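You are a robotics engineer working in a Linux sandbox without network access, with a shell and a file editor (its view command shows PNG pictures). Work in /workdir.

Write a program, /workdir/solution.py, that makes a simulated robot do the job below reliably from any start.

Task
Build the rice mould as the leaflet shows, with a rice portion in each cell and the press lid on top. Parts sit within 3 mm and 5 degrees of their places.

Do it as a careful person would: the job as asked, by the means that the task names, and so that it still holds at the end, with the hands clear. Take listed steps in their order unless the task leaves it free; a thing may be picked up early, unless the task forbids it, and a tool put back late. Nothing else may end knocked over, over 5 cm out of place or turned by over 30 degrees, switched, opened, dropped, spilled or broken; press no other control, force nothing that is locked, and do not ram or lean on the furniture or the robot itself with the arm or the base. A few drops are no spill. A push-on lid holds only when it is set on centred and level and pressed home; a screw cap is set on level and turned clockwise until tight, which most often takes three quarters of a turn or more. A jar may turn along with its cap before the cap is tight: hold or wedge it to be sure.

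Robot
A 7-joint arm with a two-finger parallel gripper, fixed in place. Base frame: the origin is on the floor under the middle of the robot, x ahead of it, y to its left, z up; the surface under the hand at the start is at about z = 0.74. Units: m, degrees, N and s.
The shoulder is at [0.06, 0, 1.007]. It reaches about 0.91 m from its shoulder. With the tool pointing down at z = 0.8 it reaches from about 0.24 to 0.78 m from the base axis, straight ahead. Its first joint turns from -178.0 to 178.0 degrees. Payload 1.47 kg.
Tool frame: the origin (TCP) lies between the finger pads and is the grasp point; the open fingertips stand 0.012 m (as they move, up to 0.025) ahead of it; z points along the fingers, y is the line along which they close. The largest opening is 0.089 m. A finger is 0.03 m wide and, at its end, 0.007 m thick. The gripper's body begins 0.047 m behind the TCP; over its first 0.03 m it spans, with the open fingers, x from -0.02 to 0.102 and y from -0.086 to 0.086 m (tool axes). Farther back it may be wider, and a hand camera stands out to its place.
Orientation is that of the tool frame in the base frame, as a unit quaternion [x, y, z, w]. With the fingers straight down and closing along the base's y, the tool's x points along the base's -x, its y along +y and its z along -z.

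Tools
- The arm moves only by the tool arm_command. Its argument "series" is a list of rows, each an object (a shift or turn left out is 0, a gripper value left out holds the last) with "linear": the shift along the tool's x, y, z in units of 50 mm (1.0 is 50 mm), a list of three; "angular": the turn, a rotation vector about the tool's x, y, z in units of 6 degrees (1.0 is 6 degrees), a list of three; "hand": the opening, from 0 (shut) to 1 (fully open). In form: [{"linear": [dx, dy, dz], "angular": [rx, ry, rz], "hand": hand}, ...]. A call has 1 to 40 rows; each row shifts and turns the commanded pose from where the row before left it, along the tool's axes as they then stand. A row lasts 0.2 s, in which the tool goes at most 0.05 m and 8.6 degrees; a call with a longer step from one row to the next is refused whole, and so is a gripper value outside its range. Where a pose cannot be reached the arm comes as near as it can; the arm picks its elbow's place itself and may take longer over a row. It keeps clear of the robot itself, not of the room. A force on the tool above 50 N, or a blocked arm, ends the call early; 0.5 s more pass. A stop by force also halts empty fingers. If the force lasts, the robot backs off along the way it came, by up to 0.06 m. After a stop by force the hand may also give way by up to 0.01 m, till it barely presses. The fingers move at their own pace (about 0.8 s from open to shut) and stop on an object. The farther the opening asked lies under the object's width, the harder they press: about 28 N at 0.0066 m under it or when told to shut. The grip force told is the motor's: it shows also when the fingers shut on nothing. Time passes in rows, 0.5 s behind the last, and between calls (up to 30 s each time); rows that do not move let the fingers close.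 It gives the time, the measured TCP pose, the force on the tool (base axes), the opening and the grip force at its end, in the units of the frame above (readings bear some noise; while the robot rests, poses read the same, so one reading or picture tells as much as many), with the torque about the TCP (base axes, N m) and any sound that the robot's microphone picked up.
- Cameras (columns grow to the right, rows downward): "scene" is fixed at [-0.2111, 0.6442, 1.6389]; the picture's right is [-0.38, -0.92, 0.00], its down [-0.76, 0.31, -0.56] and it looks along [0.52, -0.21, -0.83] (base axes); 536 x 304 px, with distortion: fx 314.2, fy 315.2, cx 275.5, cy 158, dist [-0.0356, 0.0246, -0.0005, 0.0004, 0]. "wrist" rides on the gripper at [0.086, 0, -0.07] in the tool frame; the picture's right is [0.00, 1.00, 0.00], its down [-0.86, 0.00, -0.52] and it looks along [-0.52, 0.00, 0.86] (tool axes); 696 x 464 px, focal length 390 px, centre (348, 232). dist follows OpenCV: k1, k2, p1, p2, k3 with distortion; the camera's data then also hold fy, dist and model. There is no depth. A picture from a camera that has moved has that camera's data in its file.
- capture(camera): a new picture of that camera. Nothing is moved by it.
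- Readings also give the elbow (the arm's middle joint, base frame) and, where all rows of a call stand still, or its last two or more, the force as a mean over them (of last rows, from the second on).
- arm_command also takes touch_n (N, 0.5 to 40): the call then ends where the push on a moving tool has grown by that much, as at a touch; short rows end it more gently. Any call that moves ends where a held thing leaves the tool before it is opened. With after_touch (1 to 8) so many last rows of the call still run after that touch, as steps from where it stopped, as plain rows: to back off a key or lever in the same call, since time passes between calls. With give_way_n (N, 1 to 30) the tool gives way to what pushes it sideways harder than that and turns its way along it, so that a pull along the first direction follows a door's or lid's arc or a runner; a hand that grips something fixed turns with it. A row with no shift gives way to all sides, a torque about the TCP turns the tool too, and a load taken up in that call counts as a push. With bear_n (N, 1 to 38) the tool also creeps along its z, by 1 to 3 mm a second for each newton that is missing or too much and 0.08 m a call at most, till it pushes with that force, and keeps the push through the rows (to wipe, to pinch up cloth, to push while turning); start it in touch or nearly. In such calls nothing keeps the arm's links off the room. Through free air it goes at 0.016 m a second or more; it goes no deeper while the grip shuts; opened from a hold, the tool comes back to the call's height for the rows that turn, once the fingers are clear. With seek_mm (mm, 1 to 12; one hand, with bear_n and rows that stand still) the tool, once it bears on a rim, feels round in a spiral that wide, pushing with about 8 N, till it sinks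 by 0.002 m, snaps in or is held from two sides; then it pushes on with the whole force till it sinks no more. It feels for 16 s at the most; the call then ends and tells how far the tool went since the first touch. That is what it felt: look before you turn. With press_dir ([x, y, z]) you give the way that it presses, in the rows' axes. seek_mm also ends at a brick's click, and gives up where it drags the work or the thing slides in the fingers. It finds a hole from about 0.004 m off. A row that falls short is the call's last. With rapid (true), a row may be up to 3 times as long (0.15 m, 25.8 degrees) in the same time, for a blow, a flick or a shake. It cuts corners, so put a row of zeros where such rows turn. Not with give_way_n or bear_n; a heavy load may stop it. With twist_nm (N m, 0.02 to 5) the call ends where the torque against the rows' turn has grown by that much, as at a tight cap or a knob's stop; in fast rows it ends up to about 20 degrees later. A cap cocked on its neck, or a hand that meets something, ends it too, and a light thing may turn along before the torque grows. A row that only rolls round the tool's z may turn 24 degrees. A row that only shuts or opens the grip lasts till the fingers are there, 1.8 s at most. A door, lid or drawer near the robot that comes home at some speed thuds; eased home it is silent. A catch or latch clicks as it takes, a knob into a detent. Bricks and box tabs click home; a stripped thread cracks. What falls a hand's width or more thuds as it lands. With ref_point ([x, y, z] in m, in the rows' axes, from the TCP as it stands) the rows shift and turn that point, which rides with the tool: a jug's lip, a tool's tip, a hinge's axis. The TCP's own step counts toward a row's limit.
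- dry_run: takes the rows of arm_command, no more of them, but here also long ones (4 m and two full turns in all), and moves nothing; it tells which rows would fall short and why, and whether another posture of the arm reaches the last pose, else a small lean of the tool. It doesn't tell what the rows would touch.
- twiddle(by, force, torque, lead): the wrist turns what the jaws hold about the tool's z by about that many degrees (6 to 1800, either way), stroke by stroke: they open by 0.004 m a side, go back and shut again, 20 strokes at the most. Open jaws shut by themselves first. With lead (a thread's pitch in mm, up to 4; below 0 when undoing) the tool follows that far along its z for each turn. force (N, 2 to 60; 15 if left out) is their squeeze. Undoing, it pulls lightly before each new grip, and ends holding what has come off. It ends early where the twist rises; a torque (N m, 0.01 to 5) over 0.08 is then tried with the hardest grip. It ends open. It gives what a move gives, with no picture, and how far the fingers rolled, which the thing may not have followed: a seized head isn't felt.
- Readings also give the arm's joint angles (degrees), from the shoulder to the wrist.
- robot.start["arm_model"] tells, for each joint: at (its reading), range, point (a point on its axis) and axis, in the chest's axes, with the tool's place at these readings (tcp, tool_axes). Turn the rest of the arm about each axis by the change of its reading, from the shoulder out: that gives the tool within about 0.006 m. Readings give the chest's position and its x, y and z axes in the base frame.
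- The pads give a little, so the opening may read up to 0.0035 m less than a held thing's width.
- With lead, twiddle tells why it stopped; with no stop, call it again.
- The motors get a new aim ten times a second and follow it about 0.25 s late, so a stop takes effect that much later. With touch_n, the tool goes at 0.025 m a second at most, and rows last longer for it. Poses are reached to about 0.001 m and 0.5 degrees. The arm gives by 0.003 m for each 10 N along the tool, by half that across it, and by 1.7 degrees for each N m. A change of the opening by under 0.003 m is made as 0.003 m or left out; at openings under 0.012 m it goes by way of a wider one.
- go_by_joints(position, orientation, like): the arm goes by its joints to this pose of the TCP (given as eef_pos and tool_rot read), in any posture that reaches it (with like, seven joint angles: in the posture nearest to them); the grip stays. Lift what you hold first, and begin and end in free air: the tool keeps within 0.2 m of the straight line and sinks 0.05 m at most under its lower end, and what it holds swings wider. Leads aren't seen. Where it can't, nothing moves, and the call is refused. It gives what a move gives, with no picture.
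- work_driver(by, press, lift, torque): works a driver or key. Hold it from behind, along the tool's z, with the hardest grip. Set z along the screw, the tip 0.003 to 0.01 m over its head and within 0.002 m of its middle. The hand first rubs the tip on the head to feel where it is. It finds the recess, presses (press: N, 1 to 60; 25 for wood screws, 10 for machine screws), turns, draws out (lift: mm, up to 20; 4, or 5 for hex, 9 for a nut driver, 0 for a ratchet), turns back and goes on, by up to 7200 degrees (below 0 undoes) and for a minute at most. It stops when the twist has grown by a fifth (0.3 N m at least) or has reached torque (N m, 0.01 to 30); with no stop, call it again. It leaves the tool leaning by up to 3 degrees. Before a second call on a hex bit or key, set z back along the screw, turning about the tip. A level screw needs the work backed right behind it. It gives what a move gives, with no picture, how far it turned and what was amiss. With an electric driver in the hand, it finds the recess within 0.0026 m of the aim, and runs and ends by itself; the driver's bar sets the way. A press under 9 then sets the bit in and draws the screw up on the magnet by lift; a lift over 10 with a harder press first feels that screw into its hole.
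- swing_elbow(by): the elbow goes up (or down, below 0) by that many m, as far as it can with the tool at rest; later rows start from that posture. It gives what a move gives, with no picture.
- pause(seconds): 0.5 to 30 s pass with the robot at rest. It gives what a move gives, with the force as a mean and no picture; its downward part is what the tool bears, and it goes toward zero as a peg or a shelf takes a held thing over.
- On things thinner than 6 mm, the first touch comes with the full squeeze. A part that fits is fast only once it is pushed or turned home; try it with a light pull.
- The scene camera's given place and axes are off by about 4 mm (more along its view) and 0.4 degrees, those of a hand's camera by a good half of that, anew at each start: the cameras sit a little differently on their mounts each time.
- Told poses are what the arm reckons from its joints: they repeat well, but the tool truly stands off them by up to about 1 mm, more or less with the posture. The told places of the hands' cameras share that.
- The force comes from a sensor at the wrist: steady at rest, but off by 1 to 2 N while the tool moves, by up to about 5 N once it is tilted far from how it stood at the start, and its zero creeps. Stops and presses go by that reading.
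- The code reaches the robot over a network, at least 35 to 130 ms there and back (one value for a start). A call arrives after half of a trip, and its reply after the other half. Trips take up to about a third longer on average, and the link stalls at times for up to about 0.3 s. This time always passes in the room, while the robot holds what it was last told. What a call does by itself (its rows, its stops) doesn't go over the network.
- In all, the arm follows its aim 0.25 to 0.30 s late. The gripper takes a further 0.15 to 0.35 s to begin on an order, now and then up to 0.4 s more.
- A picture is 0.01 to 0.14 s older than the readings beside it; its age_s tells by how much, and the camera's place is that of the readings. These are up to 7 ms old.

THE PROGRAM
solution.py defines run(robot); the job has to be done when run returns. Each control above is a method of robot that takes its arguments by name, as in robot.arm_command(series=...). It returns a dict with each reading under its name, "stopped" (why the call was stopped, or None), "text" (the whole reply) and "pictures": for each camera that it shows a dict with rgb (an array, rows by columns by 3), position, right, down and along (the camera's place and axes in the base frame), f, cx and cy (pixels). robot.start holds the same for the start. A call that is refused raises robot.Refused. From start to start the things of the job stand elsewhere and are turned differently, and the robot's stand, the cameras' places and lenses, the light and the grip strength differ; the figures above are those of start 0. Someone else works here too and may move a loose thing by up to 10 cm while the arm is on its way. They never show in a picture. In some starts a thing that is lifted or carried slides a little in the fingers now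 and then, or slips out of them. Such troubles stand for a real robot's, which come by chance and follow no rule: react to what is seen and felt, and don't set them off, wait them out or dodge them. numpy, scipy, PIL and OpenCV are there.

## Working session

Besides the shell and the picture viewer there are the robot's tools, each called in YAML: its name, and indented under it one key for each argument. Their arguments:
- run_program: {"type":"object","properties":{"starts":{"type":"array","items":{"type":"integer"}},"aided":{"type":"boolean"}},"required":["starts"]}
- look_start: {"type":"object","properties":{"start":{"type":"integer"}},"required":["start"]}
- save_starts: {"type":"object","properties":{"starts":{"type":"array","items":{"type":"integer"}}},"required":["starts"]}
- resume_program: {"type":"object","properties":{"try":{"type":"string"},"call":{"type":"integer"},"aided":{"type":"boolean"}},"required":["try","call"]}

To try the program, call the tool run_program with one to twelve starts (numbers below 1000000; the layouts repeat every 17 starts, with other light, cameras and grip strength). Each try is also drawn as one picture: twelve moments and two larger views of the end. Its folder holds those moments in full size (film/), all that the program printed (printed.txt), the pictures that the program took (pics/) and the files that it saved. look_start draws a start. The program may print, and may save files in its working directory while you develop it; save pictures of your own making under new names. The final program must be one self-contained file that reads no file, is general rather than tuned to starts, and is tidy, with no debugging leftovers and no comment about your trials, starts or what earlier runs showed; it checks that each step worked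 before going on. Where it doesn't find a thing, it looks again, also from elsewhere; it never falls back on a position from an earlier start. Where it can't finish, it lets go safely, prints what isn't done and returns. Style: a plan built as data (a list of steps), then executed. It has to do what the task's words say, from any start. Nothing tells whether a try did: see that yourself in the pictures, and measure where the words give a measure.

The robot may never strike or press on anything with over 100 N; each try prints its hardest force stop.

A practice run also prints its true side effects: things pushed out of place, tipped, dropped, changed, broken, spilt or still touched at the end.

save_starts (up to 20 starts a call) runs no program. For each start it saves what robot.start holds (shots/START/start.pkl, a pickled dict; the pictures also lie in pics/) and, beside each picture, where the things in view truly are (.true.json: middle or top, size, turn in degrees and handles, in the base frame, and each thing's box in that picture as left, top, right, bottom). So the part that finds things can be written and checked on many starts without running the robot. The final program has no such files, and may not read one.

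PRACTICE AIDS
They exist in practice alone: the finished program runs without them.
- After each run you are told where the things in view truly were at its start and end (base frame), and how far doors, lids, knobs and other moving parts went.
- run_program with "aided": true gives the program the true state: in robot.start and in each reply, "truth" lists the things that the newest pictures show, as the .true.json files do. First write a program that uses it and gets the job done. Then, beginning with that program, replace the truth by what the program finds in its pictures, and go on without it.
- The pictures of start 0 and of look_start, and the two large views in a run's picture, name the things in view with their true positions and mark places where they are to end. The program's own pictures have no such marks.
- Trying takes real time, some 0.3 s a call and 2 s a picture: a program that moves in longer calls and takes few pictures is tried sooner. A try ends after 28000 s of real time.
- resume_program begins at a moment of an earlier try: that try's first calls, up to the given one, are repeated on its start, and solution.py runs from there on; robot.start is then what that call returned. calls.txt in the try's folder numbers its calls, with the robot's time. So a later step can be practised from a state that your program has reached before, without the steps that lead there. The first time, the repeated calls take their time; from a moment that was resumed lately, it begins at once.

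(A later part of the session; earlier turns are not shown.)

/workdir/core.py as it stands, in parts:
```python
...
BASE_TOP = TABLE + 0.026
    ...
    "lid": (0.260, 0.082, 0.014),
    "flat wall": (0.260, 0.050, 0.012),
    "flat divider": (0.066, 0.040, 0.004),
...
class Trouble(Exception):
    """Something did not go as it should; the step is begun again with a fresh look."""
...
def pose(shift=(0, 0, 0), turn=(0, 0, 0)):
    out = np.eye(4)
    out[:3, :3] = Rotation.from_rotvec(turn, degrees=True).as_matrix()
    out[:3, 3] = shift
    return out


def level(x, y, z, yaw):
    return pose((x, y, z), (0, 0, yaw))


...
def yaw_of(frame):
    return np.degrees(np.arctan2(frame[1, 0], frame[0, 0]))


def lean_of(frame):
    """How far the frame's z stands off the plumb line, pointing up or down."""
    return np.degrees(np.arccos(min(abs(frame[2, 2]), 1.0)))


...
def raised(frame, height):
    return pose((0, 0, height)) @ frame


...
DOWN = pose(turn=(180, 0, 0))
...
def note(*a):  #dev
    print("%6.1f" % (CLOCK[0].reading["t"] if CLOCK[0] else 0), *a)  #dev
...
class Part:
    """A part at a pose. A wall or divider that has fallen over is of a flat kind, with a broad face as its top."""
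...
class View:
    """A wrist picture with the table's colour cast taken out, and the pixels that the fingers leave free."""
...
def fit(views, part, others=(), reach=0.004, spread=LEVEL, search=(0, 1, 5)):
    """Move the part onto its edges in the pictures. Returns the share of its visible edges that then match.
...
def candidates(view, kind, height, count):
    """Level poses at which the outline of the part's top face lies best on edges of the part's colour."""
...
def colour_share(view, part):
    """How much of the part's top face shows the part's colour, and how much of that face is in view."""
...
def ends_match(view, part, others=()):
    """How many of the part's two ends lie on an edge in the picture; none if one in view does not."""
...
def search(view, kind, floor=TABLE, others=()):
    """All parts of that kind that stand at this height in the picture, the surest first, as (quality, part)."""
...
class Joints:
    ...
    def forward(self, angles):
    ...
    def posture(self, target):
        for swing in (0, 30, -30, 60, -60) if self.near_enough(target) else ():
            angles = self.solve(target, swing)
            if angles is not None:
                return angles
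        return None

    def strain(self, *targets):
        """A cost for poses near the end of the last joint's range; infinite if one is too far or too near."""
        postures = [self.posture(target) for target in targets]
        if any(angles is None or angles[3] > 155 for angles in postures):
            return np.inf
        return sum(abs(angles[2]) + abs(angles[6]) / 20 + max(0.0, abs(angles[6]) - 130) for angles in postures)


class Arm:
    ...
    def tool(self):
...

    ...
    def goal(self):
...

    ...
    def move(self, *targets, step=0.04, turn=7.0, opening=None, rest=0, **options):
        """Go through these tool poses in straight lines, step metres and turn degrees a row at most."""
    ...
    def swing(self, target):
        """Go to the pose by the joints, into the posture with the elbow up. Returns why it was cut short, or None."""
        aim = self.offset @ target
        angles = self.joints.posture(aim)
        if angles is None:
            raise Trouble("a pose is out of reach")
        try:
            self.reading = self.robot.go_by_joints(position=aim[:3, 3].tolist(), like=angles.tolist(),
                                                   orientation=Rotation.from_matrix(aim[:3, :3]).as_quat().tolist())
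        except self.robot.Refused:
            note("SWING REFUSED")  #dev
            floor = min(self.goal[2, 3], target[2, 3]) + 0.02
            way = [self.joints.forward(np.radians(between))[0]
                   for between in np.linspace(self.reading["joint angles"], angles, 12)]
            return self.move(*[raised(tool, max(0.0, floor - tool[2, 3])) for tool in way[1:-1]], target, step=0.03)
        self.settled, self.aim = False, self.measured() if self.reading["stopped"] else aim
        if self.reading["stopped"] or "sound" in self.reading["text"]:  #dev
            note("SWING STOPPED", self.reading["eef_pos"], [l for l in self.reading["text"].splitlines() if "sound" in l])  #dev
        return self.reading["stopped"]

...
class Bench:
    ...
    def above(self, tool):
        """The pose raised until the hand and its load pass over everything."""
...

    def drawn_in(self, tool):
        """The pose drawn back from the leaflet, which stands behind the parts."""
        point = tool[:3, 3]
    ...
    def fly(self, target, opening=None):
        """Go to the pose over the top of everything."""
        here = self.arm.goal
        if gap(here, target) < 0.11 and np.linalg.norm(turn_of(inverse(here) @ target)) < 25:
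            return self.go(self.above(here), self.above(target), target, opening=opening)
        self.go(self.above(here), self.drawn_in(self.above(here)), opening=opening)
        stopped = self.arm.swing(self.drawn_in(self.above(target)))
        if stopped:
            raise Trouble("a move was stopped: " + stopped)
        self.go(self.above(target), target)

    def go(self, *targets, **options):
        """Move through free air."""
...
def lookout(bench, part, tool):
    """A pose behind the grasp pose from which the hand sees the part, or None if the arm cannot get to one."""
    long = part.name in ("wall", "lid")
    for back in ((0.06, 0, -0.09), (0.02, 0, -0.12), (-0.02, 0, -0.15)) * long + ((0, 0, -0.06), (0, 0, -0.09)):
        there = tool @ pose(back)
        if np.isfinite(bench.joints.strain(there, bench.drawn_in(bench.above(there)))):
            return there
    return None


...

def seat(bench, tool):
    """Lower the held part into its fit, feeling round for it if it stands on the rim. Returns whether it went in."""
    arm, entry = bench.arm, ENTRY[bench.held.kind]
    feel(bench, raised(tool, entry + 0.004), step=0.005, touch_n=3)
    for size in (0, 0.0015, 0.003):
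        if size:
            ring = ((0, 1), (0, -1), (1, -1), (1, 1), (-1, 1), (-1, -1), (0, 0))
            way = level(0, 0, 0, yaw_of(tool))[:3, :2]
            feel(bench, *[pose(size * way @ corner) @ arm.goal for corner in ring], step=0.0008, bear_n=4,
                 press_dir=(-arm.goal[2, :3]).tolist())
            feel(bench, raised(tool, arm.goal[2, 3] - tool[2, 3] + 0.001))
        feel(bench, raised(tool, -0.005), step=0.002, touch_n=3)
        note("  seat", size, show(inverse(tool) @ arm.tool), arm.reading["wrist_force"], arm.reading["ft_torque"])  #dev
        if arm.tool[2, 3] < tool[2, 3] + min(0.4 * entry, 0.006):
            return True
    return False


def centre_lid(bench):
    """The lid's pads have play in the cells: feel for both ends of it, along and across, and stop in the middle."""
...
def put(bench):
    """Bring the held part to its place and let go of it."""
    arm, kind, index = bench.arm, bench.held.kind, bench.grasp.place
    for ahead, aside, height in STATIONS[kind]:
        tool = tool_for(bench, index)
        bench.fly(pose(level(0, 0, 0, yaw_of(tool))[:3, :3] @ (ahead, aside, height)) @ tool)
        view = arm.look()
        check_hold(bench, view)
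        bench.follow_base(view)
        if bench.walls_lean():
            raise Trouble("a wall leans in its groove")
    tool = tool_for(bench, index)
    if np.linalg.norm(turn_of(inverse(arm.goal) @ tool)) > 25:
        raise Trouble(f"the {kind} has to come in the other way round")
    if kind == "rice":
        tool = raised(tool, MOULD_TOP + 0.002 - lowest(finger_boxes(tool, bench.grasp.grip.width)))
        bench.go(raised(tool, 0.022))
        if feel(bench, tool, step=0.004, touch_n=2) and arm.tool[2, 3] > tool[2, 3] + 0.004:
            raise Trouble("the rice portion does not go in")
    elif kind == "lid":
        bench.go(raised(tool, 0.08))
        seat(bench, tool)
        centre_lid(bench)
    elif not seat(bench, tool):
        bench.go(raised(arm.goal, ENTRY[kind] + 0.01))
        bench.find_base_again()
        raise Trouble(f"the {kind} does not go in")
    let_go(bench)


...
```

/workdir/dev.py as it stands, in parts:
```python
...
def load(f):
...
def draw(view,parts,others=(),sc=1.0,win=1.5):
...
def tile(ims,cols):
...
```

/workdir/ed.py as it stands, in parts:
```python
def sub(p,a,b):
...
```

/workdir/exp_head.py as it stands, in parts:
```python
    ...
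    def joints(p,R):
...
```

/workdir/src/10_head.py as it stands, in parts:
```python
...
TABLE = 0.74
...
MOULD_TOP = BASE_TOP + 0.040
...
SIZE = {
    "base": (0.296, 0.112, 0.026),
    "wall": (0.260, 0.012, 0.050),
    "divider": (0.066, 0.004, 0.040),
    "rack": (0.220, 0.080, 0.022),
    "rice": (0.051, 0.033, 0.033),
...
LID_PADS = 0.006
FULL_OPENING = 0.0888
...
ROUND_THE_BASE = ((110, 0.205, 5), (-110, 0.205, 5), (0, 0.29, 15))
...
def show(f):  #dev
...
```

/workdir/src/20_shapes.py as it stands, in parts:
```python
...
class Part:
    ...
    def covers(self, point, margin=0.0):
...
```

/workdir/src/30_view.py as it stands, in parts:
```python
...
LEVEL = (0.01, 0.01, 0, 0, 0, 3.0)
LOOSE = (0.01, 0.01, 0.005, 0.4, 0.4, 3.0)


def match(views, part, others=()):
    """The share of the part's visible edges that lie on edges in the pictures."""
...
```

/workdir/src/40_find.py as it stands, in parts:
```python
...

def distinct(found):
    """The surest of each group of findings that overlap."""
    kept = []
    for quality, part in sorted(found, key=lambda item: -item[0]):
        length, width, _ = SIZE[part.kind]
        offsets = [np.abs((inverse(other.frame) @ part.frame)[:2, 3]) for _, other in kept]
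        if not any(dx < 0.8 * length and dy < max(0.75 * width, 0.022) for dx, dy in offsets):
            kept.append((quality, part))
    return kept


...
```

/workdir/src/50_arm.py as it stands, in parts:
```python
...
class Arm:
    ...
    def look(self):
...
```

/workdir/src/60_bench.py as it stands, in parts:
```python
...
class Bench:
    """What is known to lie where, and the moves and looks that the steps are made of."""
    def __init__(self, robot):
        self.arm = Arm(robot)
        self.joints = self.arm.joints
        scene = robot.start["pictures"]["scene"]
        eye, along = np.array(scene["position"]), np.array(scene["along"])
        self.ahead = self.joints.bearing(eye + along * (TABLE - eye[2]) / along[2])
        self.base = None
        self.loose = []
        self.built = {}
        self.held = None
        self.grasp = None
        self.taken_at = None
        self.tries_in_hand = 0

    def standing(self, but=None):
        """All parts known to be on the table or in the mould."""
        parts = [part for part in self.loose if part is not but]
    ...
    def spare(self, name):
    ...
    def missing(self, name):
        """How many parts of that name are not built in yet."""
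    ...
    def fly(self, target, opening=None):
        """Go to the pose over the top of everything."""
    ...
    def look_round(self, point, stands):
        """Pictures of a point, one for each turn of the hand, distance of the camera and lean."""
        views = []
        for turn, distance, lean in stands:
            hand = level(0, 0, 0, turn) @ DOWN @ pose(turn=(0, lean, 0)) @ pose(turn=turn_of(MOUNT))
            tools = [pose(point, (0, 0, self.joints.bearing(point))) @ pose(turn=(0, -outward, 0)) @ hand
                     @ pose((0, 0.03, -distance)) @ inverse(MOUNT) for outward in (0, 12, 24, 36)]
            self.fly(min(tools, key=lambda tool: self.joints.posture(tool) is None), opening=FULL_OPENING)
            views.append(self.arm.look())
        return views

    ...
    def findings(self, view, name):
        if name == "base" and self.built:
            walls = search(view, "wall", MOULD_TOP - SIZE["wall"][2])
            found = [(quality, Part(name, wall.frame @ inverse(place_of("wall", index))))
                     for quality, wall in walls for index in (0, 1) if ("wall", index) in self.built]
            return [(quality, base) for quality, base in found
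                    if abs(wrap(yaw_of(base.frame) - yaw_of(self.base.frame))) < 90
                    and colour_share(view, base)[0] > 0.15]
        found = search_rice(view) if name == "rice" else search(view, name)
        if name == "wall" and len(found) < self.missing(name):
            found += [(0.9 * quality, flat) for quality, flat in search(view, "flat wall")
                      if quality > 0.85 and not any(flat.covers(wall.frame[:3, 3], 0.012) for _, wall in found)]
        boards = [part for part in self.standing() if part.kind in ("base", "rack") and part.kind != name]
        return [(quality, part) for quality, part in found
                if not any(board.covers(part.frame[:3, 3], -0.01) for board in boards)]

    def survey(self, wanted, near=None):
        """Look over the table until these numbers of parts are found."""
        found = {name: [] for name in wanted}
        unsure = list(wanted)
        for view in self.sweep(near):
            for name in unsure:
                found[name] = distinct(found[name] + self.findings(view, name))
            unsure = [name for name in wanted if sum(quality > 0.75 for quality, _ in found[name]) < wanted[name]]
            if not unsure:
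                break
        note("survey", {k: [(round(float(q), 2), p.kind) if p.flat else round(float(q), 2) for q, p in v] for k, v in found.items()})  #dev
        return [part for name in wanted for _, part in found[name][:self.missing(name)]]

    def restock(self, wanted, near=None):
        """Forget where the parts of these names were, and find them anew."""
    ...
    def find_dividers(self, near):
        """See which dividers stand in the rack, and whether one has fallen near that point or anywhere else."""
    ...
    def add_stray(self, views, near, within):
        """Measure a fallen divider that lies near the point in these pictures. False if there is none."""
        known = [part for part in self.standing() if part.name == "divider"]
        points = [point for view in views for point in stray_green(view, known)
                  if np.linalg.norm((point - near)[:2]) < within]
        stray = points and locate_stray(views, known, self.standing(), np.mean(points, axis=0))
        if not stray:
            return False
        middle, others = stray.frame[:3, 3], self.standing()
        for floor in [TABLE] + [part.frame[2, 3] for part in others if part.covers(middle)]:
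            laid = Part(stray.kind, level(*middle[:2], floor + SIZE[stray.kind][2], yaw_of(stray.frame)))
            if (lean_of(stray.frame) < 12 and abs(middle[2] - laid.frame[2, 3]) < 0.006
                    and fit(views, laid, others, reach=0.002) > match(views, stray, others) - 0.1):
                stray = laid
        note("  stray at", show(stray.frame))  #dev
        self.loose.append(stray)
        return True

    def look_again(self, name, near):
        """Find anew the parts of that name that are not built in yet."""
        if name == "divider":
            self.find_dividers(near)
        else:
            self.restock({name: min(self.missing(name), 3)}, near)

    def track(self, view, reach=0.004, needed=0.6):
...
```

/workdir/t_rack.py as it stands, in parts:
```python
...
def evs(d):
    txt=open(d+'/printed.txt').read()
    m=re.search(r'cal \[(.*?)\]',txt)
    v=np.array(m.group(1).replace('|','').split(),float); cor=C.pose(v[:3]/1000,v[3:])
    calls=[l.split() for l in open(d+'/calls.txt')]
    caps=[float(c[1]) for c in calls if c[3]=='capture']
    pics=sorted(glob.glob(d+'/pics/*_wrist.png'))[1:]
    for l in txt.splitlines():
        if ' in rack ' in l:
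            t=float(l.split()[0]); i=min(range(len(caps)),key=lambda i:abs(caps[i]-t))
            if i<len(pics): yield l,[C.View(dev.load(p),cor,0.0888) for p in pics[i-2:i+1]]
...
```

```bash
cd /workdir && cat > e1.py <<'EOF'
from ed import sub
A='src/50_arm.py'; B='src/60_bench.py'; T='src/70_take.py'; S='src/80_steps.py'
sub(A,'''        postures = [self.posture(target) for target in targets]
        if any(angles is None or angles[3] > 155 for angles in postures):
            return np.inf
''','''        postures = [self.posture(target) for target in targets]
        folds = [172 if lean_of(target) < 15 else 155 for target in targets]
        if any(angles is None or angles[3] > fold for angles, fold in zip(postures, folds)):
            return np.inf
''')
sub(A,'''    def strain(self, *targets):''','''    def way(self, angles, target):
        """The tool's poses as the joints go from these angles to the posture for that pose."""
        end = self.posture(target)
        if end is None:
            raise Trouble("a pose is out of reach")
        return [self.forward(np.radians(between))[0] for between in np.linspace(angles, end, 12)[1:-1]]

    def strain(self, *targets):''')
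sub(A,'''            floor = min(self.goal[2, 3], target[2, 3]) + 0.02
            way = [self.joints.forward(np.radians(between))[0]
                   for between in np.linspace(self.reading["joint angles"], angles, 12)]
            return self.move(*[raised(tool, max(0.0, floor - tool[2, 3])) for tool in way[1:-1]], target, step=0.03)
''','''            return self.move(*self.joints.way(self.reading["joint angles"], target), target, step=0.03)
''')
sub(B,'''        self.go(self.above(here), self.drawn_in(self.above(here)), opening=opening)
        stopped = self.arm.swing(self.drawn_in(self.above(target)))
        if stopped:
            raise Trouble("a move was stopped: " + stopped)
        self.go(self.above(target), target)
''','''        start, end = self.drawn_in(self.above(here)), self.drawn_in(self.above(target))
        self.go(self.above(here), start, opening=opening)
        # The hand and its load may dip on the way; both ends are then raised by as much.
        dip = max((self.above(tool) - tool)[2, 3] for tool in self.joints.way(self.arm.reading["joint angles"], end))
        if dip > 0.02:
            note("  dip", round(dip, 3))  #dev
            self.go(raised(start, dip))
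            end = raised(end, dip)
        stopped = self.arm.swing(end)
        if stopped:
            raise Trouble("a move was stopped: " + stopped)
        self.go(self.above(target), target)
''')
sub(T,'''    long = part.name in ("wall", "lid")
    for back in ((0.06, 0, -0.09), (0.02, 0, -0.12), (-0.02, 0, -0.15)) * long + ((0, 0, -0.06), (0, 0, -0.09)):
        there = tool @ pose(back)
        if np.isfinite''','''    long = part.name in ("wall", "lid")
    backs = ((0.06, 0, -0.09), (0.02, 0, -0.12), (-0.02, 0, -0.15)) * long + ((0, 0, -0.06), (0, 0, -0.09))
    # Rice portions run into each other in a flat view, so the camera stays high for them.
    hands = [level(*tool[:3, 3], yaw_of(tool)) @ DOWN] * int(part.kind == "rice" and tool[2, 0] < 0) + [tool]
    for there in (hand @ pose(back) for hand in hands for back in backs):
        if np.isfinite''')
sub(S,'''        if arm.tool[2, 3] < tool[2, 3] + min(0.4 * entry, 0.006):
            return True
    return False
''','''        if arm.tool[2, 3] < tool[2, 3] + min(0.4 * entry, 0.006):
            return True
        if arm.tool[2, 3] > tool[2, 3] + entry + 0.004:
            break
    return False
''')
sub(S,'''        seat(bench, tool)
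        centre_lid(bench)
''','''        if not seat(bench, tool):
            raise Trouble("the lid does not go in")
        centre_lid(bench)
''')
EOF
python3 e1.py && sh mk.sh && OMP_NUM_THREADS=1 python3 - <<'EOF'
import core as C, numpy as np
for p in (-20,20):
    t=C.pose(turn=(0,p,0))@C.DOWN
    print(p,t[2,0],(t@C.MOUNT)[:3,3],(t@C.MOUNT)[:3,2])
EOF
cat t_plan.py | head -60; grep -l "flat" runs/022*/printed.txt; grep -H "TRUTH" runs/022*/printed.txt | cut -c1-220
```

```text
-20 0.34202014332566866 [5.63936723e-02 8.60926700e-18 9.53373155e-02] [-1.93206991e-01 -1.04818287e-16 -9.81158019e-01]
20 -0.34202014332566866 [1.04481704e-01 8.60926700e-18 3.67834670e-02] [-7.78681360e-01 -1.04818287e-16 -6.27419588e-01]
import pickle,time,sys
from core import *
import core
from t_find import truth
class R: pass
def bench(n):
    r=R(); r.start=pickle.load(open(f'shots/{n}/start.pkl','rb')); b=Bench(r)
    for k,c,yaw in truth(n):
        z={'divider':0.792,'rice':0.777,'lid':0.76}.get(k,TABLE+SIZE[k][2]); p=Part(k,level(c[0],c[1],z,yaw))
        if k=='base': b.base=p
        else: b.loose.append(p)
    return b
if __name__=='__main__':
  for n in range(17):
    b=bench(n); out=[]
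    core.note=lambda *a: out.append(a[1:7]) if any(a[3:6]) else None
    t0=time.time()
    for kind in ('wall','divider','rice','lid'):
        for i,p in enumerate(sorted([p for p in b.loose if p.kind==kind],key=lambda p:b.joints.radius(p.frame[:3,3]))):
            if not choose_grasp(b,p,[p],[(i,b.base.frame@place_of(kind,i)@level(0,0,0,t)) for t in ((0,) if kind=='wall' else (0,180))]): out.append(('NOWAY',kind))
            b.loose.remove(p); b.built[kind,i]=place_of(kind,i)
    print(n,'%.1fs'%(time.time()-t0),' '.join(' '.join(map(str,o))+';' for o in out))
runs/022_start51/printed.txt
runs/022_start58/printed.txt
runs/022_start61/printed.txt
runs/022_start62/printed.txt
runs/022_start51/printed.txt:  67.3   TRUTH [('wall', [0.33, 0.713, 0.765], -55.0, 0), ('wall', [0.304, 0.578, 0.746], 128.0, 90)]
runs/022_start51/printed.txt: 198.8   TRUTH [('wall', [0.36, 0.733, 0.746], -50.0, 90), ('wall', [0.324, 0.296, 0.781], -56.0, 180)]
runs/022_start56/printed.txt:  97.0   TRUTH [('wall', [0.495, 0.056, 0.781], -94.0, 0), ('wall', [0.587, 0.239, 0.765], 78.0, 0)]
runs/022_start58/printed.txt:  59.5   TRUTH [('wall', [0.632, 0.408, 0.765], -84.0, 0), ('wall', [0.578, 0.275, 0.746], 94.0, 90)]
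runs/022_start61/printed.txt:  62.3   TRUTH [('wall', [0.766, 0.162, 0.765], -93.0, 0), ('wall', [0.679, 0.086, 0.746], 62.0, 90)]
runs/022_start62/printed.txt:  65.3   TRUTH [('wall', [0.708, 0.245, 0.765], -85.0, 0), ('wall', [0.589, 0.153, 0.76], 77.0, 92)]
```

```bash
cd /workdir && cat > e2.py <<'EOF'
from ed import sub
A='src/50_arm.py'; B='src/60_bench.py'; T='src/70_take.py'; S='src/80_steps.py'
sub(B,'''            self.go(raised(start, dip))
            end = raised(end, dip)
''','''            start, end = (tool if self.joints.posture(raised(tool, dip)) is None else raised(tool, dip)
                          for tool in (start, end))
            self.go(start)
''')
EOF
python3 e2.py; sh mk.sh; OMP_NUM_THREADS=1 python3 t_plan.py; cat > t_raise.py <<'EOF'
import re,glob,sys,time,numpy as np,core as C,dev,cv2
from core import *
ASKEW=(0.01,0.01,0.01,8.0,4.0,3.0)
def views(d,t0,t1):
    txt=open(d+'/printed.txt').read()
    v=np.array(re.search(r'cal \[(.*?)\]',txt).group(1).replace('|','').split(),float); cor=C.pose(v[:3]/1000,v[3:])
    caps=[float(l.split()[1]) for l in open(d+'/calls.txt') if l.split()[3]=='capture']
    pics=sorted(glob.glob(d+'/pics/*_wrist.png'))[1:]
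    return [(p,View(dev.load(p),cor,0.0888)) for t,p in zip(caps,pics) if t0<t<t1]
if __name__=='__main__':
  ims=[]
  for d,t0,t1,tr in (('runs/028_start107',204,301,(0.433,-0.064)),('runs/022_start62',55,140,(0.589,0.153))):
    for p,view in views(d,t0,t1):
        out=[]; t=time.time(); parts=[]
        for floor in (BASE_TOP-0.013,BASE_TOP):
            for frame in candidates(view,'flat wall',floor+0.012,3):
                w=Part('flat wall',frame); q=fit([view],w,(),0.012,ASKEW); cs=colour_share(view,w)
                if q>0.6: out.append('%.2f c%.2f v%.2f e%d d%.0f z%.0f l%.0f'%(q,*cs,ends_match(view,w),1000*np.linalg.norm(w.frame[:2,3]-tr),w.frame[2,3]*1000,lean_of(w.frame))); parts.append(w)
        print(p[5:],'%.1f'%(time.time()-t),out)
        ims.append(cv2.resize(dev.draw(view,parts),None,fx=.5,fy=.5,interpolation=cv2.INTER_AREA))
  cv2.imwrite('o.png',dev.tile(ims,5))
EOF
OMP_NUM_THREADS=1 python3 t_raise.py
```

```text
0 0.5s wall r 0.762 0 12 5 0.033; rice r 0.724 0 -6 0 0.019; rice r 0.734 0 0 -5 0.019;
1 0.5s rice r 0.633 0 -6 0 0.019;
2 0.5s wall r 0.783 0 6 15 0.033;
3 0.4s wall r 0.738 0 12 0 0.033;
4 0.4s wall r 0.722 0 6 0 0.033;
5 0.5s 
6 0.7s wall r 0.772 0 0 -15 0.033; wall r 0.869 0.07 30 10 0.033; lid r 0.729 0 0 5 0.024;
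7 0.4s lid r 0.746 0 -6 -5 0.024;
8 0.4s 
9 0.7s wall r 0.806 0 -30 -5 0.033; wall r 0.863 0 6 40 0.033; lid r 0.803 0 0 20 0.021;
10 0.5s wall r 0.724 0 6 0 0.033; rice r 0.742 0 -12 0 0.019; rice r 0.757 0 -18 0 0.019; lid r 0.766 0 0 15 0.024;
11 0.5s rice r 0.747 0 -12 0 0.019;
12 0.5s 
13 0.5s wall r 0.785 0 0 20 0.033;
14 0.5s 
15 0.5s wall r 0.798 0 6 20 0.033; lid r 0.719 0 -6 0 0.024;
16 0.5s lid r 0.724 0 6 0 0.024;
028_start107/pics/126_wrist.png 1.8 ['1.00 c1.00 v1.00 e2 d1 z778 l0', '0.76 c0.97 v1.00 e0 d29 z776 l4', '0.77 c0.89 v1.00 e0 d38 z773 l6', '1.00 c1.00 v1.00 e2 d1 z778 l0', '0.78 c0.89 v1.00 e0 d35 z777 l1', '0.70 c0.98 v1.00 e0 d48 z779 l1']
028_start107/pics/129_wrist.png 3.0 ['1.00 c1.00 v0.90 e2 d2 z778 l1', '0.80 c0.95 v1.00 e0 d37 z766 l3', '0.83 c0.96 v0.88 e0 d25 z766 l3', '1.00 c1.00 v0.90 e2 d2 z778 l1', '0.80 c0.95 v1.00 e0 d34 z778 l1', '0.81 c0.91 v0.88 e0 d30 z775 l0']
028_start107/pics/133_wrist.png 3.0 ['0.99 c1.00 v0.65 e1 d629 z763 l7', '0.95 c0.82 v0.78 e1 d718 z763 l7', '0.98 c0.98 v0.65 e1 d619 z776 l9', '0.96 c0.80 v0.75 e1 d711 z776 l8']
028_start107/pics/136_wrist.png 3.3 ['1.00 c1.00 v1.00 e2 d1 z778 l1', '0.71 c0.86 v1.00 e0 d44 z776 l3', '0.77 c0.88 v1.00 e0 d30 z776 l3', '1.00 c1.00 v1.00 e2 d1 z779 l0', '0.73 c0.90 v1.00 e0 d38 z778 l0', '0.78 c0.88 v1.00 e0 d30 z779 l0']
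028_start107/pics/141_wrist.png 2.4 []
028_start107/pics/147_wrist.png 2.0 []
028_start107/pics/152_wrist.png 2.0 ['0.75 c0.39 v1.00 e0 d390 z759 l4', '0.75 c0.40 v0.88 e0 d400 z759 l4', '0.68 c0.40 v1.00 e0 d378 z761 l3', '0.69 c0.38 v1.00 e0 d383 z769 l8', '0.76 c0.39 v0.76 e0 d398 z789 l10', '0.70 c0.38 v1.00 e0 d377 z794 l8']
028_start107/pics/158_wrist.png 2.6 ['0.79 c0.17 v0.31 e1 d531 z774 l4', '0.74 c0.16 v0.29 e1 d418 z764 l5', '0.71 c0.19 v0.27 e1 d419 z778 l0', '0.86 c0.16 v0.29 e1 d533 z787 l5', '0.61 c0.18 v0.33 e1 d419 z778 l2']
028_start107/pics/164_wrist.png 2.6 ['0.64 c0.91 v0.61 e1 d383 z763 l4', '0.65 c0.74 v0.59 e1 d379 z779 l3']
028_start107/pics/168_wrist.png 2.8 ['0.99 c1.00 v0.59 e1 d5 z769 l3', '1.00 c1.00 v0.53 e1 d2 z777 l0']
028_start107/pics/171_wrist.png 2.2 ['1.00 c1.00 v1.00 e2 d1 z778 l0', '0.81 c0.98 v0.96 e0 d39 z778 l1', '0.76 c0.89 v1.00 e0 d34 z778 l1', '1.00 c1.00 v1.00 e2 d1 z778 l0', '0.74 c0.90 v1.00 e0 d37 z778 l0', '0.80 c0.96 v0.94 e0 d43 z778 l0']
028_start107/pics/175_wrist.png 2.3 []
028_start107/pics/178_wrist.png 2.5 ['0.64 c0.40 v0.98 e2 d347 z760 l2', '1.00 c0.75 v0.49 e1 d8 z765 l3', '0.75 c0.40 v0.94 e0 d339 z783 l6']
022_start62/pics/044_wrist.png 1.9 ['1.00 c1.00 v1.00 e2 d0 z767 l6', '0.74 c0.75 v1.00 e0 d63 z763 l4', '0.78 c0.76 v0.92 e0 d65 z773 l5', '0.89 c0.87 v1.00 e2 d5 z775 l11', '0.73 c0.73 v1.00 e0 d64 z765 l6', '0.78 c0.76 v0.92 e0 d65 z774 l5']
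022_start62/pics/048_wrist.png 2.6 ['0.93 c0.95 v1.00 e0 d8 z773 l4', '0.86 c0.91 v1.00 e0 d17 z770 l4', '0.72 c0.58 v1.00 e0 d71 z776 l2', '0.93 c0.80 v1.00 e2 d11 z776 l3', '0.87 c0.87 v1.00 e0 d17 z773 l5', '0.72 c0.57 v1.00 e0 d72 z779 l3']
022_start62/pics/053_wrist.png 1.7 ['0.85 c0.89 v0.51 e1 d3 z759 l4', '0.80 c1.00 v0.45 e1 d7 z772 l1']
022_start62/pics/064_wrist.png 1.4 []
022_start62/pics/068_wrist.png 0.9 []
022_start62/pics/075_wrist.png 1.3 ['0.94 c0.35 v0.61 e0 d359 z778 l0']
022_start62/pics/080_wrist.png 1.9 ['0.98 c1.00 v1.00 e2 d0 z766 l6', '0.75 c0.73 v1.00 e0 d63 z763 l5', '0.78 c0.72 v0.98 e2 d65 z773 l5', '0.89 c0.83 v1.00 e2 d6 z777 l10', '0.73 c0.60 v1.00 e0 d64 z768 l8', '0.78 c0.71 v0.98 e2 d65 z773 l5']
022_start62/pics/083_wrist.png 2.5 ['0.93 c0.89 v1.00 e0 d9 z773 l3', '0.73 c0.73 v1.00 e0 d63 z766 l4', '0.72 c0.59 v1.00 e0 d70 z776 l2', '0.92 c0.81 v1.00 e2 d11 z776 l3', '0.73 c0.60 v1.00 e0 d70 z778 l3', '0.72 c0.64 v1.00 e0 d63 z770 l3']
```

View /workdir/o.png

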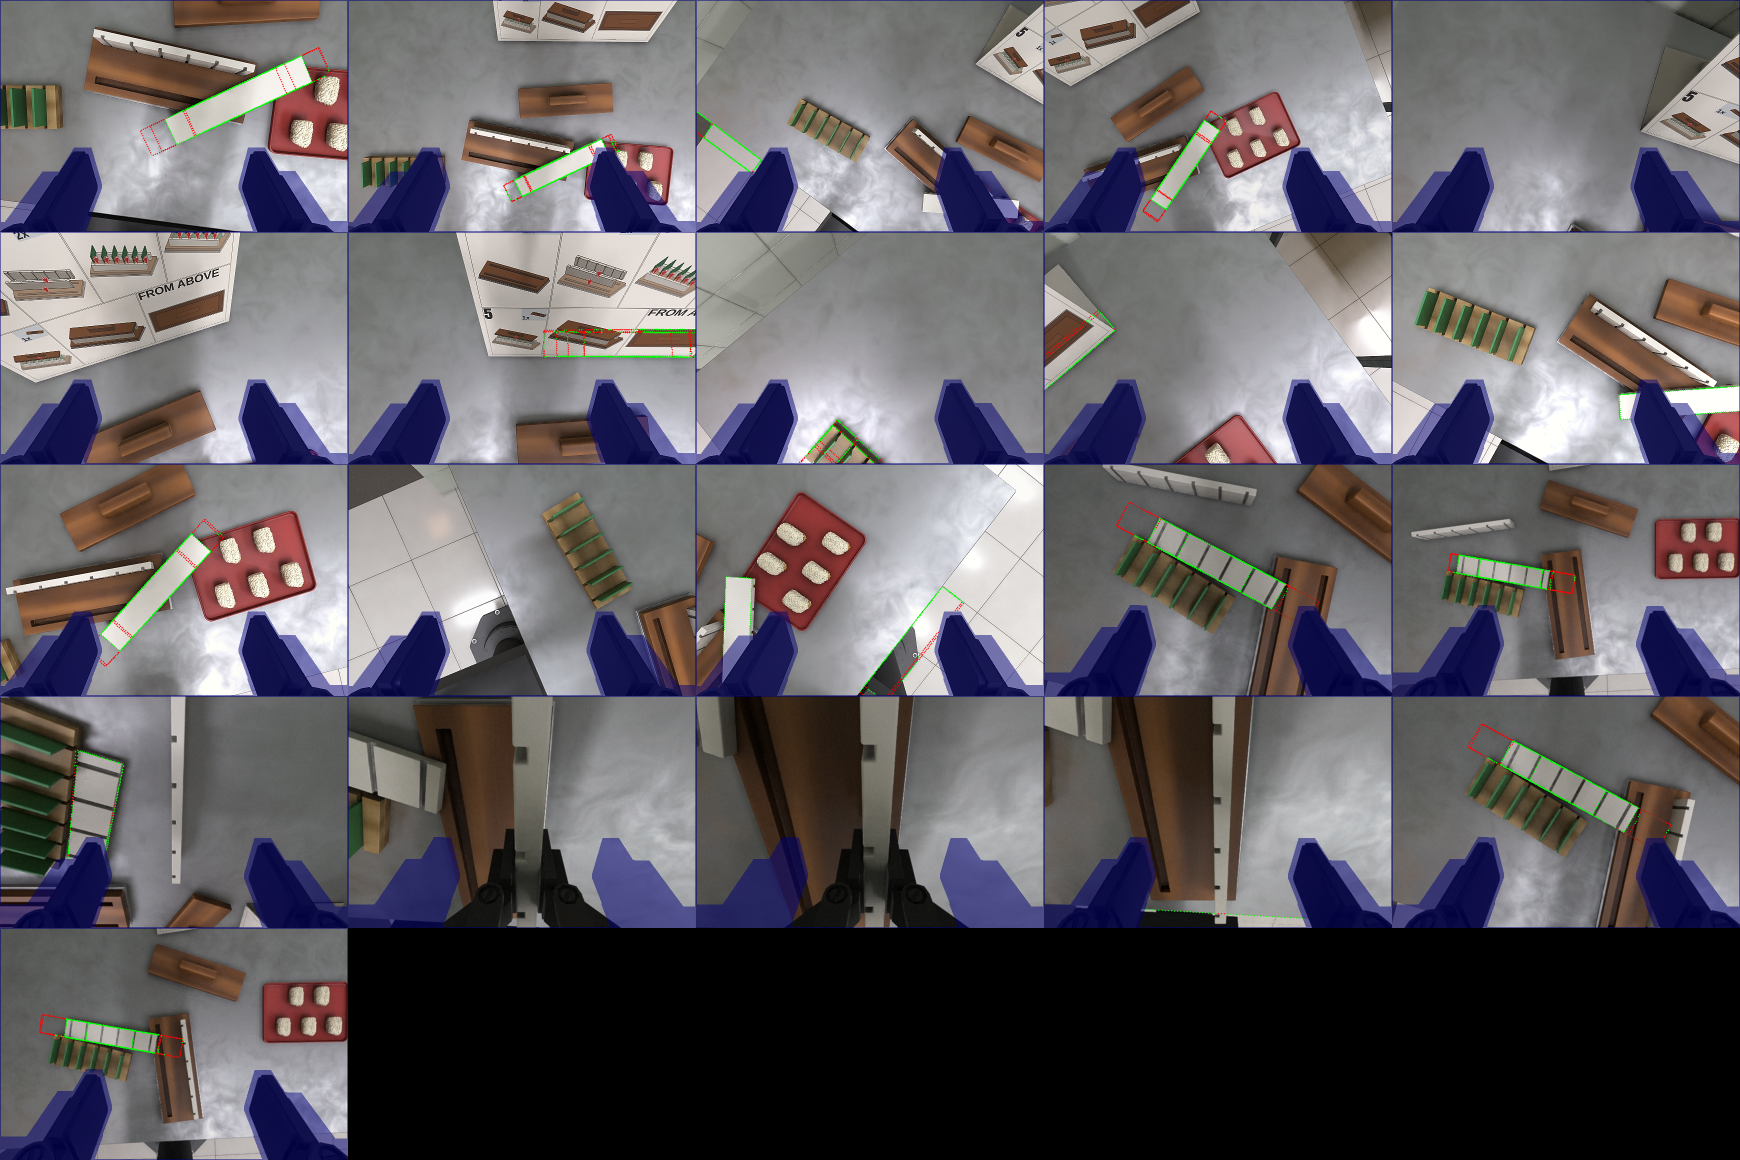

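```bash
cd /workdir && cat > e3.py <<'EOF'
from ed import sub
V='src/30_view.py'; F='src/40_find.py'; A='src/50_arm.py'; B='src/60_bench.py'; T='src/70_take.py'; S='src/80_steps.py'
sub(V,'''LOOSE = (0.01, 0.01, 0.005, 0.4, 0.4, 3.0)
''','''LOOSE = (0.01, 0.01, 0.005, 0.4, 0.4, 3.0)
ASKEW = (0.01, 0.01, 0.01, 8.0, 4.0, 3.0)
''')
sub(F,'''def distinct(found):''','''def search_askew(view, kind, floor):
    """Parts of that kind that lie on other things at about this height, maybe aslant, and are wholly in the picture."""
    parts = [Part(kind, frame) for frame in candidates(view, kind, floor + SIZE[kind][2], 3)]
    found = [(fit([view], part, (), 0.012, ASKEW), part) for part in parts]
    return distinct([(0.9 * quality, part) for quality, part in found
                     if quality > 0.8 and min(colour_share(view, part)) > 0.75 and ends_match(view, part) == 2])


def distinct(found):''')
sub(B,'''        self.tries_in_hand = 0

    def standing''','''        self.tries_in_hand = 0
        self.upset = False

    def standing''')
sub(B,'''            self.fly(min(tools, key=lambda tool: self.joints.posture(tool) is None), opening=FULL_OPENING)
            views.append(self.arm.look())
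''','''            for tool in [tool for tool in tools if self.joints.posture(tool) is not None][:1]:
                self.fly(tool, opening=FULL_OPENING)
                views.append(self.arm.look())
''')
sub(B,'''        if name == "wall" and len(found) < self.missing(name):
            found += [(0.9 * quality, flat) for quality, flat in search(view, "flat wall")
                      if quality > 0.85 and not any(flat.covers(wall.frame[:3, 3], 0.012) for _, wall in found)]
        boards = [part for part in self.standing() if part.kind in ("base", "rack") and part.kind != name]
        return [(quality, part) for quality, part in found
                if not any(board.covers(part.frame[:3, 3], -0.01) for board in boards)]
''','''        boards = [part for part in self.standing() if part.kind in ("base", "rack") and part.kind != name]
        found = [(quality, part) for quality, part in found
                 if not any(board.covers(part.frame[:3, 3], -0.01) for board in boards)]
        if self.upset and name in ("wall", "lid") and len(found) < self.missing(name):
            found += [(quality, part) for quality, part in self.fallen(view, name)
                      if not any(part.covers(other.frame[:3, 3], 0.012) for _, other in found)]
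        return found

    def fallen(self, view, name):
        """Walls or lids in the picture that lie otherwise than at the start."""
        halfway = (TABLE + BASE_TOP) / 2
        if name == "lid":
            return search_askew(view, name, MOULD_TOP + LID_PADS / 2) or search_askew(view, name, halfway + LID_PADS)
        on_table = [(0.9 * quality, part) for quality, part in search(view, "flat wall") if quality > 0.85]
        upright = [part for part in self.standing() if part.kind == "wall"]
        return [(quality, part) for quality, part in distinct(on_table + search_askew(view, "flat wall", halfway))
                if not any(part.covers(wall.frame[:3, 3]) for wall in upright)]
''')
sub(B,'''        middle, others = stray.frame[:3, 3], self.standing()
        for floor in [TABLE] + [part.frame[2, 3] for part in others if part.covers(middle)]:
            laid = Part(stray.kind, level(*middle[:2], floor + SIZE[stray.kind][2], yaw_of(stray.frame)))
            if (lean_of(stray.frame) < 12 and abs(middle[2] - laid.frame[2, 3]) < 0.006
                    and fit(views, laid, others, reach=0.002) > match(views, stray, others) - 0.1):
                stray = laid
        note("  stray at", show(stray.frame))  #dev
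        self.loose.append(stray)
        return True

    def look_again(self, name, near):
        """Find anew the parts of that name that are not built in yet."""
        if name == "divider":
            self.find_dividers(near)
        else:
            self.restock({name: min(self.missing(name), 3)}, near)
''','''        self.lay_level(views, stray, self.standing())
        self.loose.append(stray)
        return True

    def lay_level(self, views, stray, others):
        """Take a fallen part as lying level on the table or on another part, if the pictures allow that."""
        middle = stray.frame[:3, 3]
        for floor in [TABLE] + [part.frame[2, 3] for part in others if part.covers(middle)]:
            laid = Part(stray.kind, level(*middle[:2], floor + SIZE[stray.kind][2], yaw_of(stray.frame)))
            if (lean_of(stray.frame) < 12 and abs(middle[2] - laid.frame[2, 3]) < 0.006
                    and fit(views, laid, others, reach=0.002) > match(views, stray, others) - 0.1):
                stray.frame = laid.frame
        note("  stray at", show(stray.frame))  #dev

    def look_again(self, name, near):
        """Find anew the parts of that name that are not built in yet."""
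        self.upset = True
        if name == "divider":
            return self.find_dividers(near)
        self.restock({name: min(self.missing(name), 3)}, near)
        for stray in [part for part in self.spare(name) if part.flat or lean_of(part.frame) > 0.01]:
            views = self.look_round(stray.frame[:3, 3], ROUND_THE_BASE)
            if len(views) > 1:
                quality = fit(views, stray, (), 0.009, ASKEW, (0, 1, 2))
                note("  askew %.2f" % quality, show(stray.frame))  #dev
                self.lay_level(views, stray, [part for part in self.standing(but=stray) if part.kind == "base"])
''')
EOF
python3 e3.py; sh mk.sh; cat > t_raise2.py <<'EOF'
from t_raise import *
import pickle
class R: pass
r=R(); r.start=pickle.load(open('shots/0/start.pkl','rb'))
b=Bench(r); b.upset=True
for d,t0,t1,tr in (('runs/028_start107',204,301,(0.433,-0.064)),('runs/022_start62',55,140,(0.589,0.153)),('runs/028_start107',84,90,(0.569,0.204)),('runs/028_start107',0,40,(0,0)),('runs/028_start103',0,40,(0,0))):
    for p,view in views(d,t0,t1):
        t=time.time(); f=b.fallen(view,'wall'); g=b.fallen(view,'lid')
        print(p[5:],'%.1f'%(time.time()-t),[('%.2f'%q,show(w.frame)) for q,w in f],'LID',[('%.2f'%q,show(w.frame)) for q,w in g])
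for p in sorted(glob.glob('runs/027_start103/pics/*_wrist.png'))[-50:-36]:
    view=View(dev.load(p),np.eye(4),0.0888); g=b.fallen(view,'lid')
    print(p[5:],'LID',[('%.2f'%q,show(w.frame)) for q,w in g])
EOF
OMP_NUM_THREADS=1 python3 t_raise2.py
```

```text
028_start107/pics/126_wrist.png 4.0 [('0.90', '[432.53 -64.29 778.24 | 0.47 0.17 122.96]')] LID []
028_start107/pics/129_wrist.png 6.0 [('0.90', '[430.98 -64.43 777.80 | -0.55 -0.43 123.15]')] LID [('0.88', '[614.28 -54.79 762.86 | 0.88 -0.57 101.09]')]
028_start107/pics/133_wrist.png 7.0 [] LID [('0.89', '[613.36 -53.47 764.81 | 0.48 -0.94 101.25]')]
028_start107/pics/136_wrist.png 7.3 [('0.90', '[432.26 -64.32 777.82 | 0.68 0.03 123.04]')] LID [('0.90', '[614.47 -54.99 762.74 | -0.85 0.69 100.97]')]
028_start107/pics/141_wrist.png 5.4 [] LID []
028_start107/pics/147_wrist.png 4.6 [] LID []
028_start107/pics/152_wrist.png 4.1 [] LID []
028_start107/pics/158_wrist.png 5.1 [] LID []
028_start107/pics/164_wrist.png 5.0 [] LID []
028_start107/pics/168_wrist.png 4.0 [] LID [('0.79', '[460.01 76.68 813.75 | 2.50 2.86 85.57]')]
028_start107/pics/171_wrist.png 4.5 [('0.90', '[432.25 -64.03 777.87 | 0.31 0.17 123.07]')] LID [('0.90', '[615.24 -54.46 759.44 | 0.51 0.69 101.05]')]
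028_start107/pics/175_wrist.png 4.8 [] LID []
028_start107/pics/178_wrist.png 5.0 [] LID []
022_start62/pics/044_wrist.png 4.1 [('0.90', '[588.87 152.96 766.68 | -5.57 4.02 77.49]')] LID []
022_start62/pics/048_wrist.png 5.4 [('0.86', '[588.74 153.19 752.00 | 0.00 0.00 77.26]')] LID [('0.90', '[751.76 -96.07 759.63 | 0.86 0.68 69.45]')]
022_start62/pics/053_wrist.png 3.6 [] LID []
022_start62/pics/064_wrist.png 3.0 [] LID []
022_start62/pics/068_wrist.png 1.9 [] LID []
022_start62/pics/075_wrist.png 3.0 [] LID []
022_start62/pics/080_wrist.png 4.1 [('0.88', '[588.80 152.67 766.35 | -5.83 3.39 77.53]')] LID []
022_start62/pics/083_wrist.png 5.2 [('0.87', '[588.57 153.75 752.00 | 0.00 0.00 77.26]')] LID [('0.90', '[751.52 -95.98 759.74 | 0.99 0.62 69.46]')]
028_start107/pics/071_wrist.png 4.3 [('0.90', '[568.80 203.10 752.00 | 0.00 0.00 86.76]')] LID []
028_start107/pics/003_wrist.png 4.3 [] LID [('0.78', '[480.40 59.04 834.49 | 7.61 6.90 85.81]')]
028_start107/pics/007_wrist.png 3.1 [] LID []
028_start107/pics/011_wrist.png 2.5 [] LID []
028_start107/pics/015_wrist.png 3.5 [] LID []
028_start107/pics/018_wrist.png 4.2 [] LID [('0.83', '[468.40 60.15 833.79 | 7.01 6.54 85.73]')]
028_start107/pics/022_wrist.png 6.1 [] LID [('0.89', '[613.61 -53.05 765.39 | 0.38 -1.15 101.27]')]
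028_start107/pics/026_wrist.png 4.7 [] LID [('0.90', '[613.88 -54.29 763.79 | -1.74 1.01 100.83]')]
028_start103/pics/003_wrist.png 3.9 [] LID [('0.85', '[401.57 36.02 833.94 | 5.92 1.31 38.16]')]
028_start103/pics/007_wrist.png 3.1 [] LID []
028_start103/pics/011_wrist.png 2.6 [] LID []
028_start103/pics/015_wrist.png 3.5 [] LID []
028_start103/pics/018_wrist.png 3.9 [] LID [('0.85', '[401.36 36.11 833.43 | 5.66 1.27 38.15]')]
028_start103/pics/022_wrist.png 6.7 [] LID [('0.88', '[630.44 47.54 759.24 | 0.43 0.47 76.21]')]
028_start103/pics/027_wrist.png 2.9 [] LID []
027_start103/pics/528_wrist.png LID []
027_start103/pics/531_wrist.png LID []
027_start103/pics/534_wrist.png LID [('0.89', '[379.17 35.71 817.89 | -1.18 0.12 39.01]')]
027_start103/pics/537_wrist.png LID []
027_start103/pics/540_wrist.png LID []
027_start103/pics/545_wrist.png LID []
027_start103/pics/550_wrist.png LID []
027_start103/pics/555_wrist.png LID []
027_start103/pics/560_wrist.png LID []
027_start103/pics/565_wrist.png LID []
027_start103/pics/569_wrist.png LID []
027_start103/pics/572_wrist.png LID []
027_start103/pics/576_wrist.png LID []
027_start103/pics/579_wrist.png LID []
```

```bash
cd /workdir && cat > t_raise3.py <<'EOF'
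from t_raise import *
ims=[]
for p in sorted(glob.glob('runs/027_start103/pics/*_wrist.png')):
    n=int(p[-13:-10])
    if not (n in (356,359) or 522<=n<=540 or 565<=n<=590): continue
    view=View(dev.load(p),np.eye(4),0.0888); out=[]; parts=[]
    for frame in candidates(view,'lid',0.823,3):
        w=Part('lid',frame); q=fit([view],w,(),0.012,ASKEW); cs=colour_share(view,w)
        out.append('%.2f c%.2f v%.2f e%d d%.0f z%.0f l%.0f'%(q,*cs,ends_match(view,w),1000*np.linalg.norm(w.frame[:2,3]-(0.382,0.034)),w.frame[2,3]*1000,lean_of(w.frame))); parts.append(w)
    print(n,out)
    ims.append(cv2.resize(dev.draw(view,parts[:1]),None,fx=.5,fy=.5,interpolation=cv2.INTER_AREA))
cv2.imwrite('o.png',dev.tile(ims,5))
EOF
OMP_NUM_THREADS=1 python3 t_raise3.py
```

```text
356 ['0.99 c1.00 v1.00 e2 d3 z827 l3', '0.99 c1.00 v1.00 e2 d3 z827 l3', '0.66 c0.88 v1.00 e0 d31 z823 l3']
359 ['0.98 c0.98 v1.00 e2 d3 z829 l2', '0.85 c0.98 v0.88 e0 d40 z828 l2', '0.71 c0.91 v1.00 e0 d26 z830 l2']
522 ['0.90 c1.00 v0.94 e0 d15 z821 l3', '0.66 c1.00 v0.96 e1 d25 z822 l1', '0.55 c0.82 v0.98 e0 d63 z820 l2']
525 ['0.94 c1.00 v0.67 e2 d3 z827 l4', '0.56 c0.71 v0.78 e2 d34 z830 l2', '0.62 c0.68 v0.78 e2 d32 z829 l1']
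528 ['0.41 c0.66 v0.94 e0 d235 z826 l1', '0.35 c0.55 v1.00 e0 d338 z823 l0', '0.46 c0.22 v0.82 e1 d367 z816 l1']
531 []
534 ['0.99 c1.00 v1.00 e2 d3 z818 l1', '0.80 c1.00 v1.00 e0 d20 z826 l6', '0.69 c1.00 v1.00 e2 d19 z817 l1']
537 ['0.84 c0.97 v0.94 e1 d28 z818 l1', '0.75 c0.70 v0.94 e1 d37 z813 l4', '0.84 c0.97 v0.94 e1 d28 z818 l1']
540 ['0.77 c0.69 v0.57 e2 d42 z832 l5', '0.77 c0.69 v0.57 e2 d42 z832 l5', '0.79 c0.50 v0.92 e1 d398 z821 l11']
565 []
569 ['0.91 c1.00 v0.94 e0 d15 z821 l2', '0.68 c1.00 v0.96 e1 d25 z823 l1', '0.56 c0.81 v0.94 e0 d63 z820 l1']
572 ['0.97 c1.00 v0.65 e2 d3 z820 l1', '0.57 c0.72 v0.78 e2 d34 z830 l2', '0.65 c1.00 v0.71 e2 d15 z828 l1']
576 ['0.43 c0.66 v0.94 e0 d235 z826 l1', '0.36 c0.56 v0.98 e0 d341 z823 l0', '0.44 c0.22 v0.84 e1 d367 z816 l1']
579 []
582 ['0.99 c1.00 v1.00 e2 d3 z818 l1', '0.82 c1.00 v1.00 e0 d20 z823 l5', '0.70 c1.00 v1.00 e2 d18 z817 l1']
585 ['0.72 c0.72 v0.94 e1 d36 z810 l2', '0.85 c0.97 v0.94 e1 d28 z818 l1', '0.85 c0.97 v0.94 e1 d28 z818 l1']
588 ['0.76 c0.70 v0.59 e2 d42 z832 l5', '0.76 c0.70 v0.59 e2 d42 z832 l5', '0.79 c0.50 v0.92 e1 d397 z823 l11']
```

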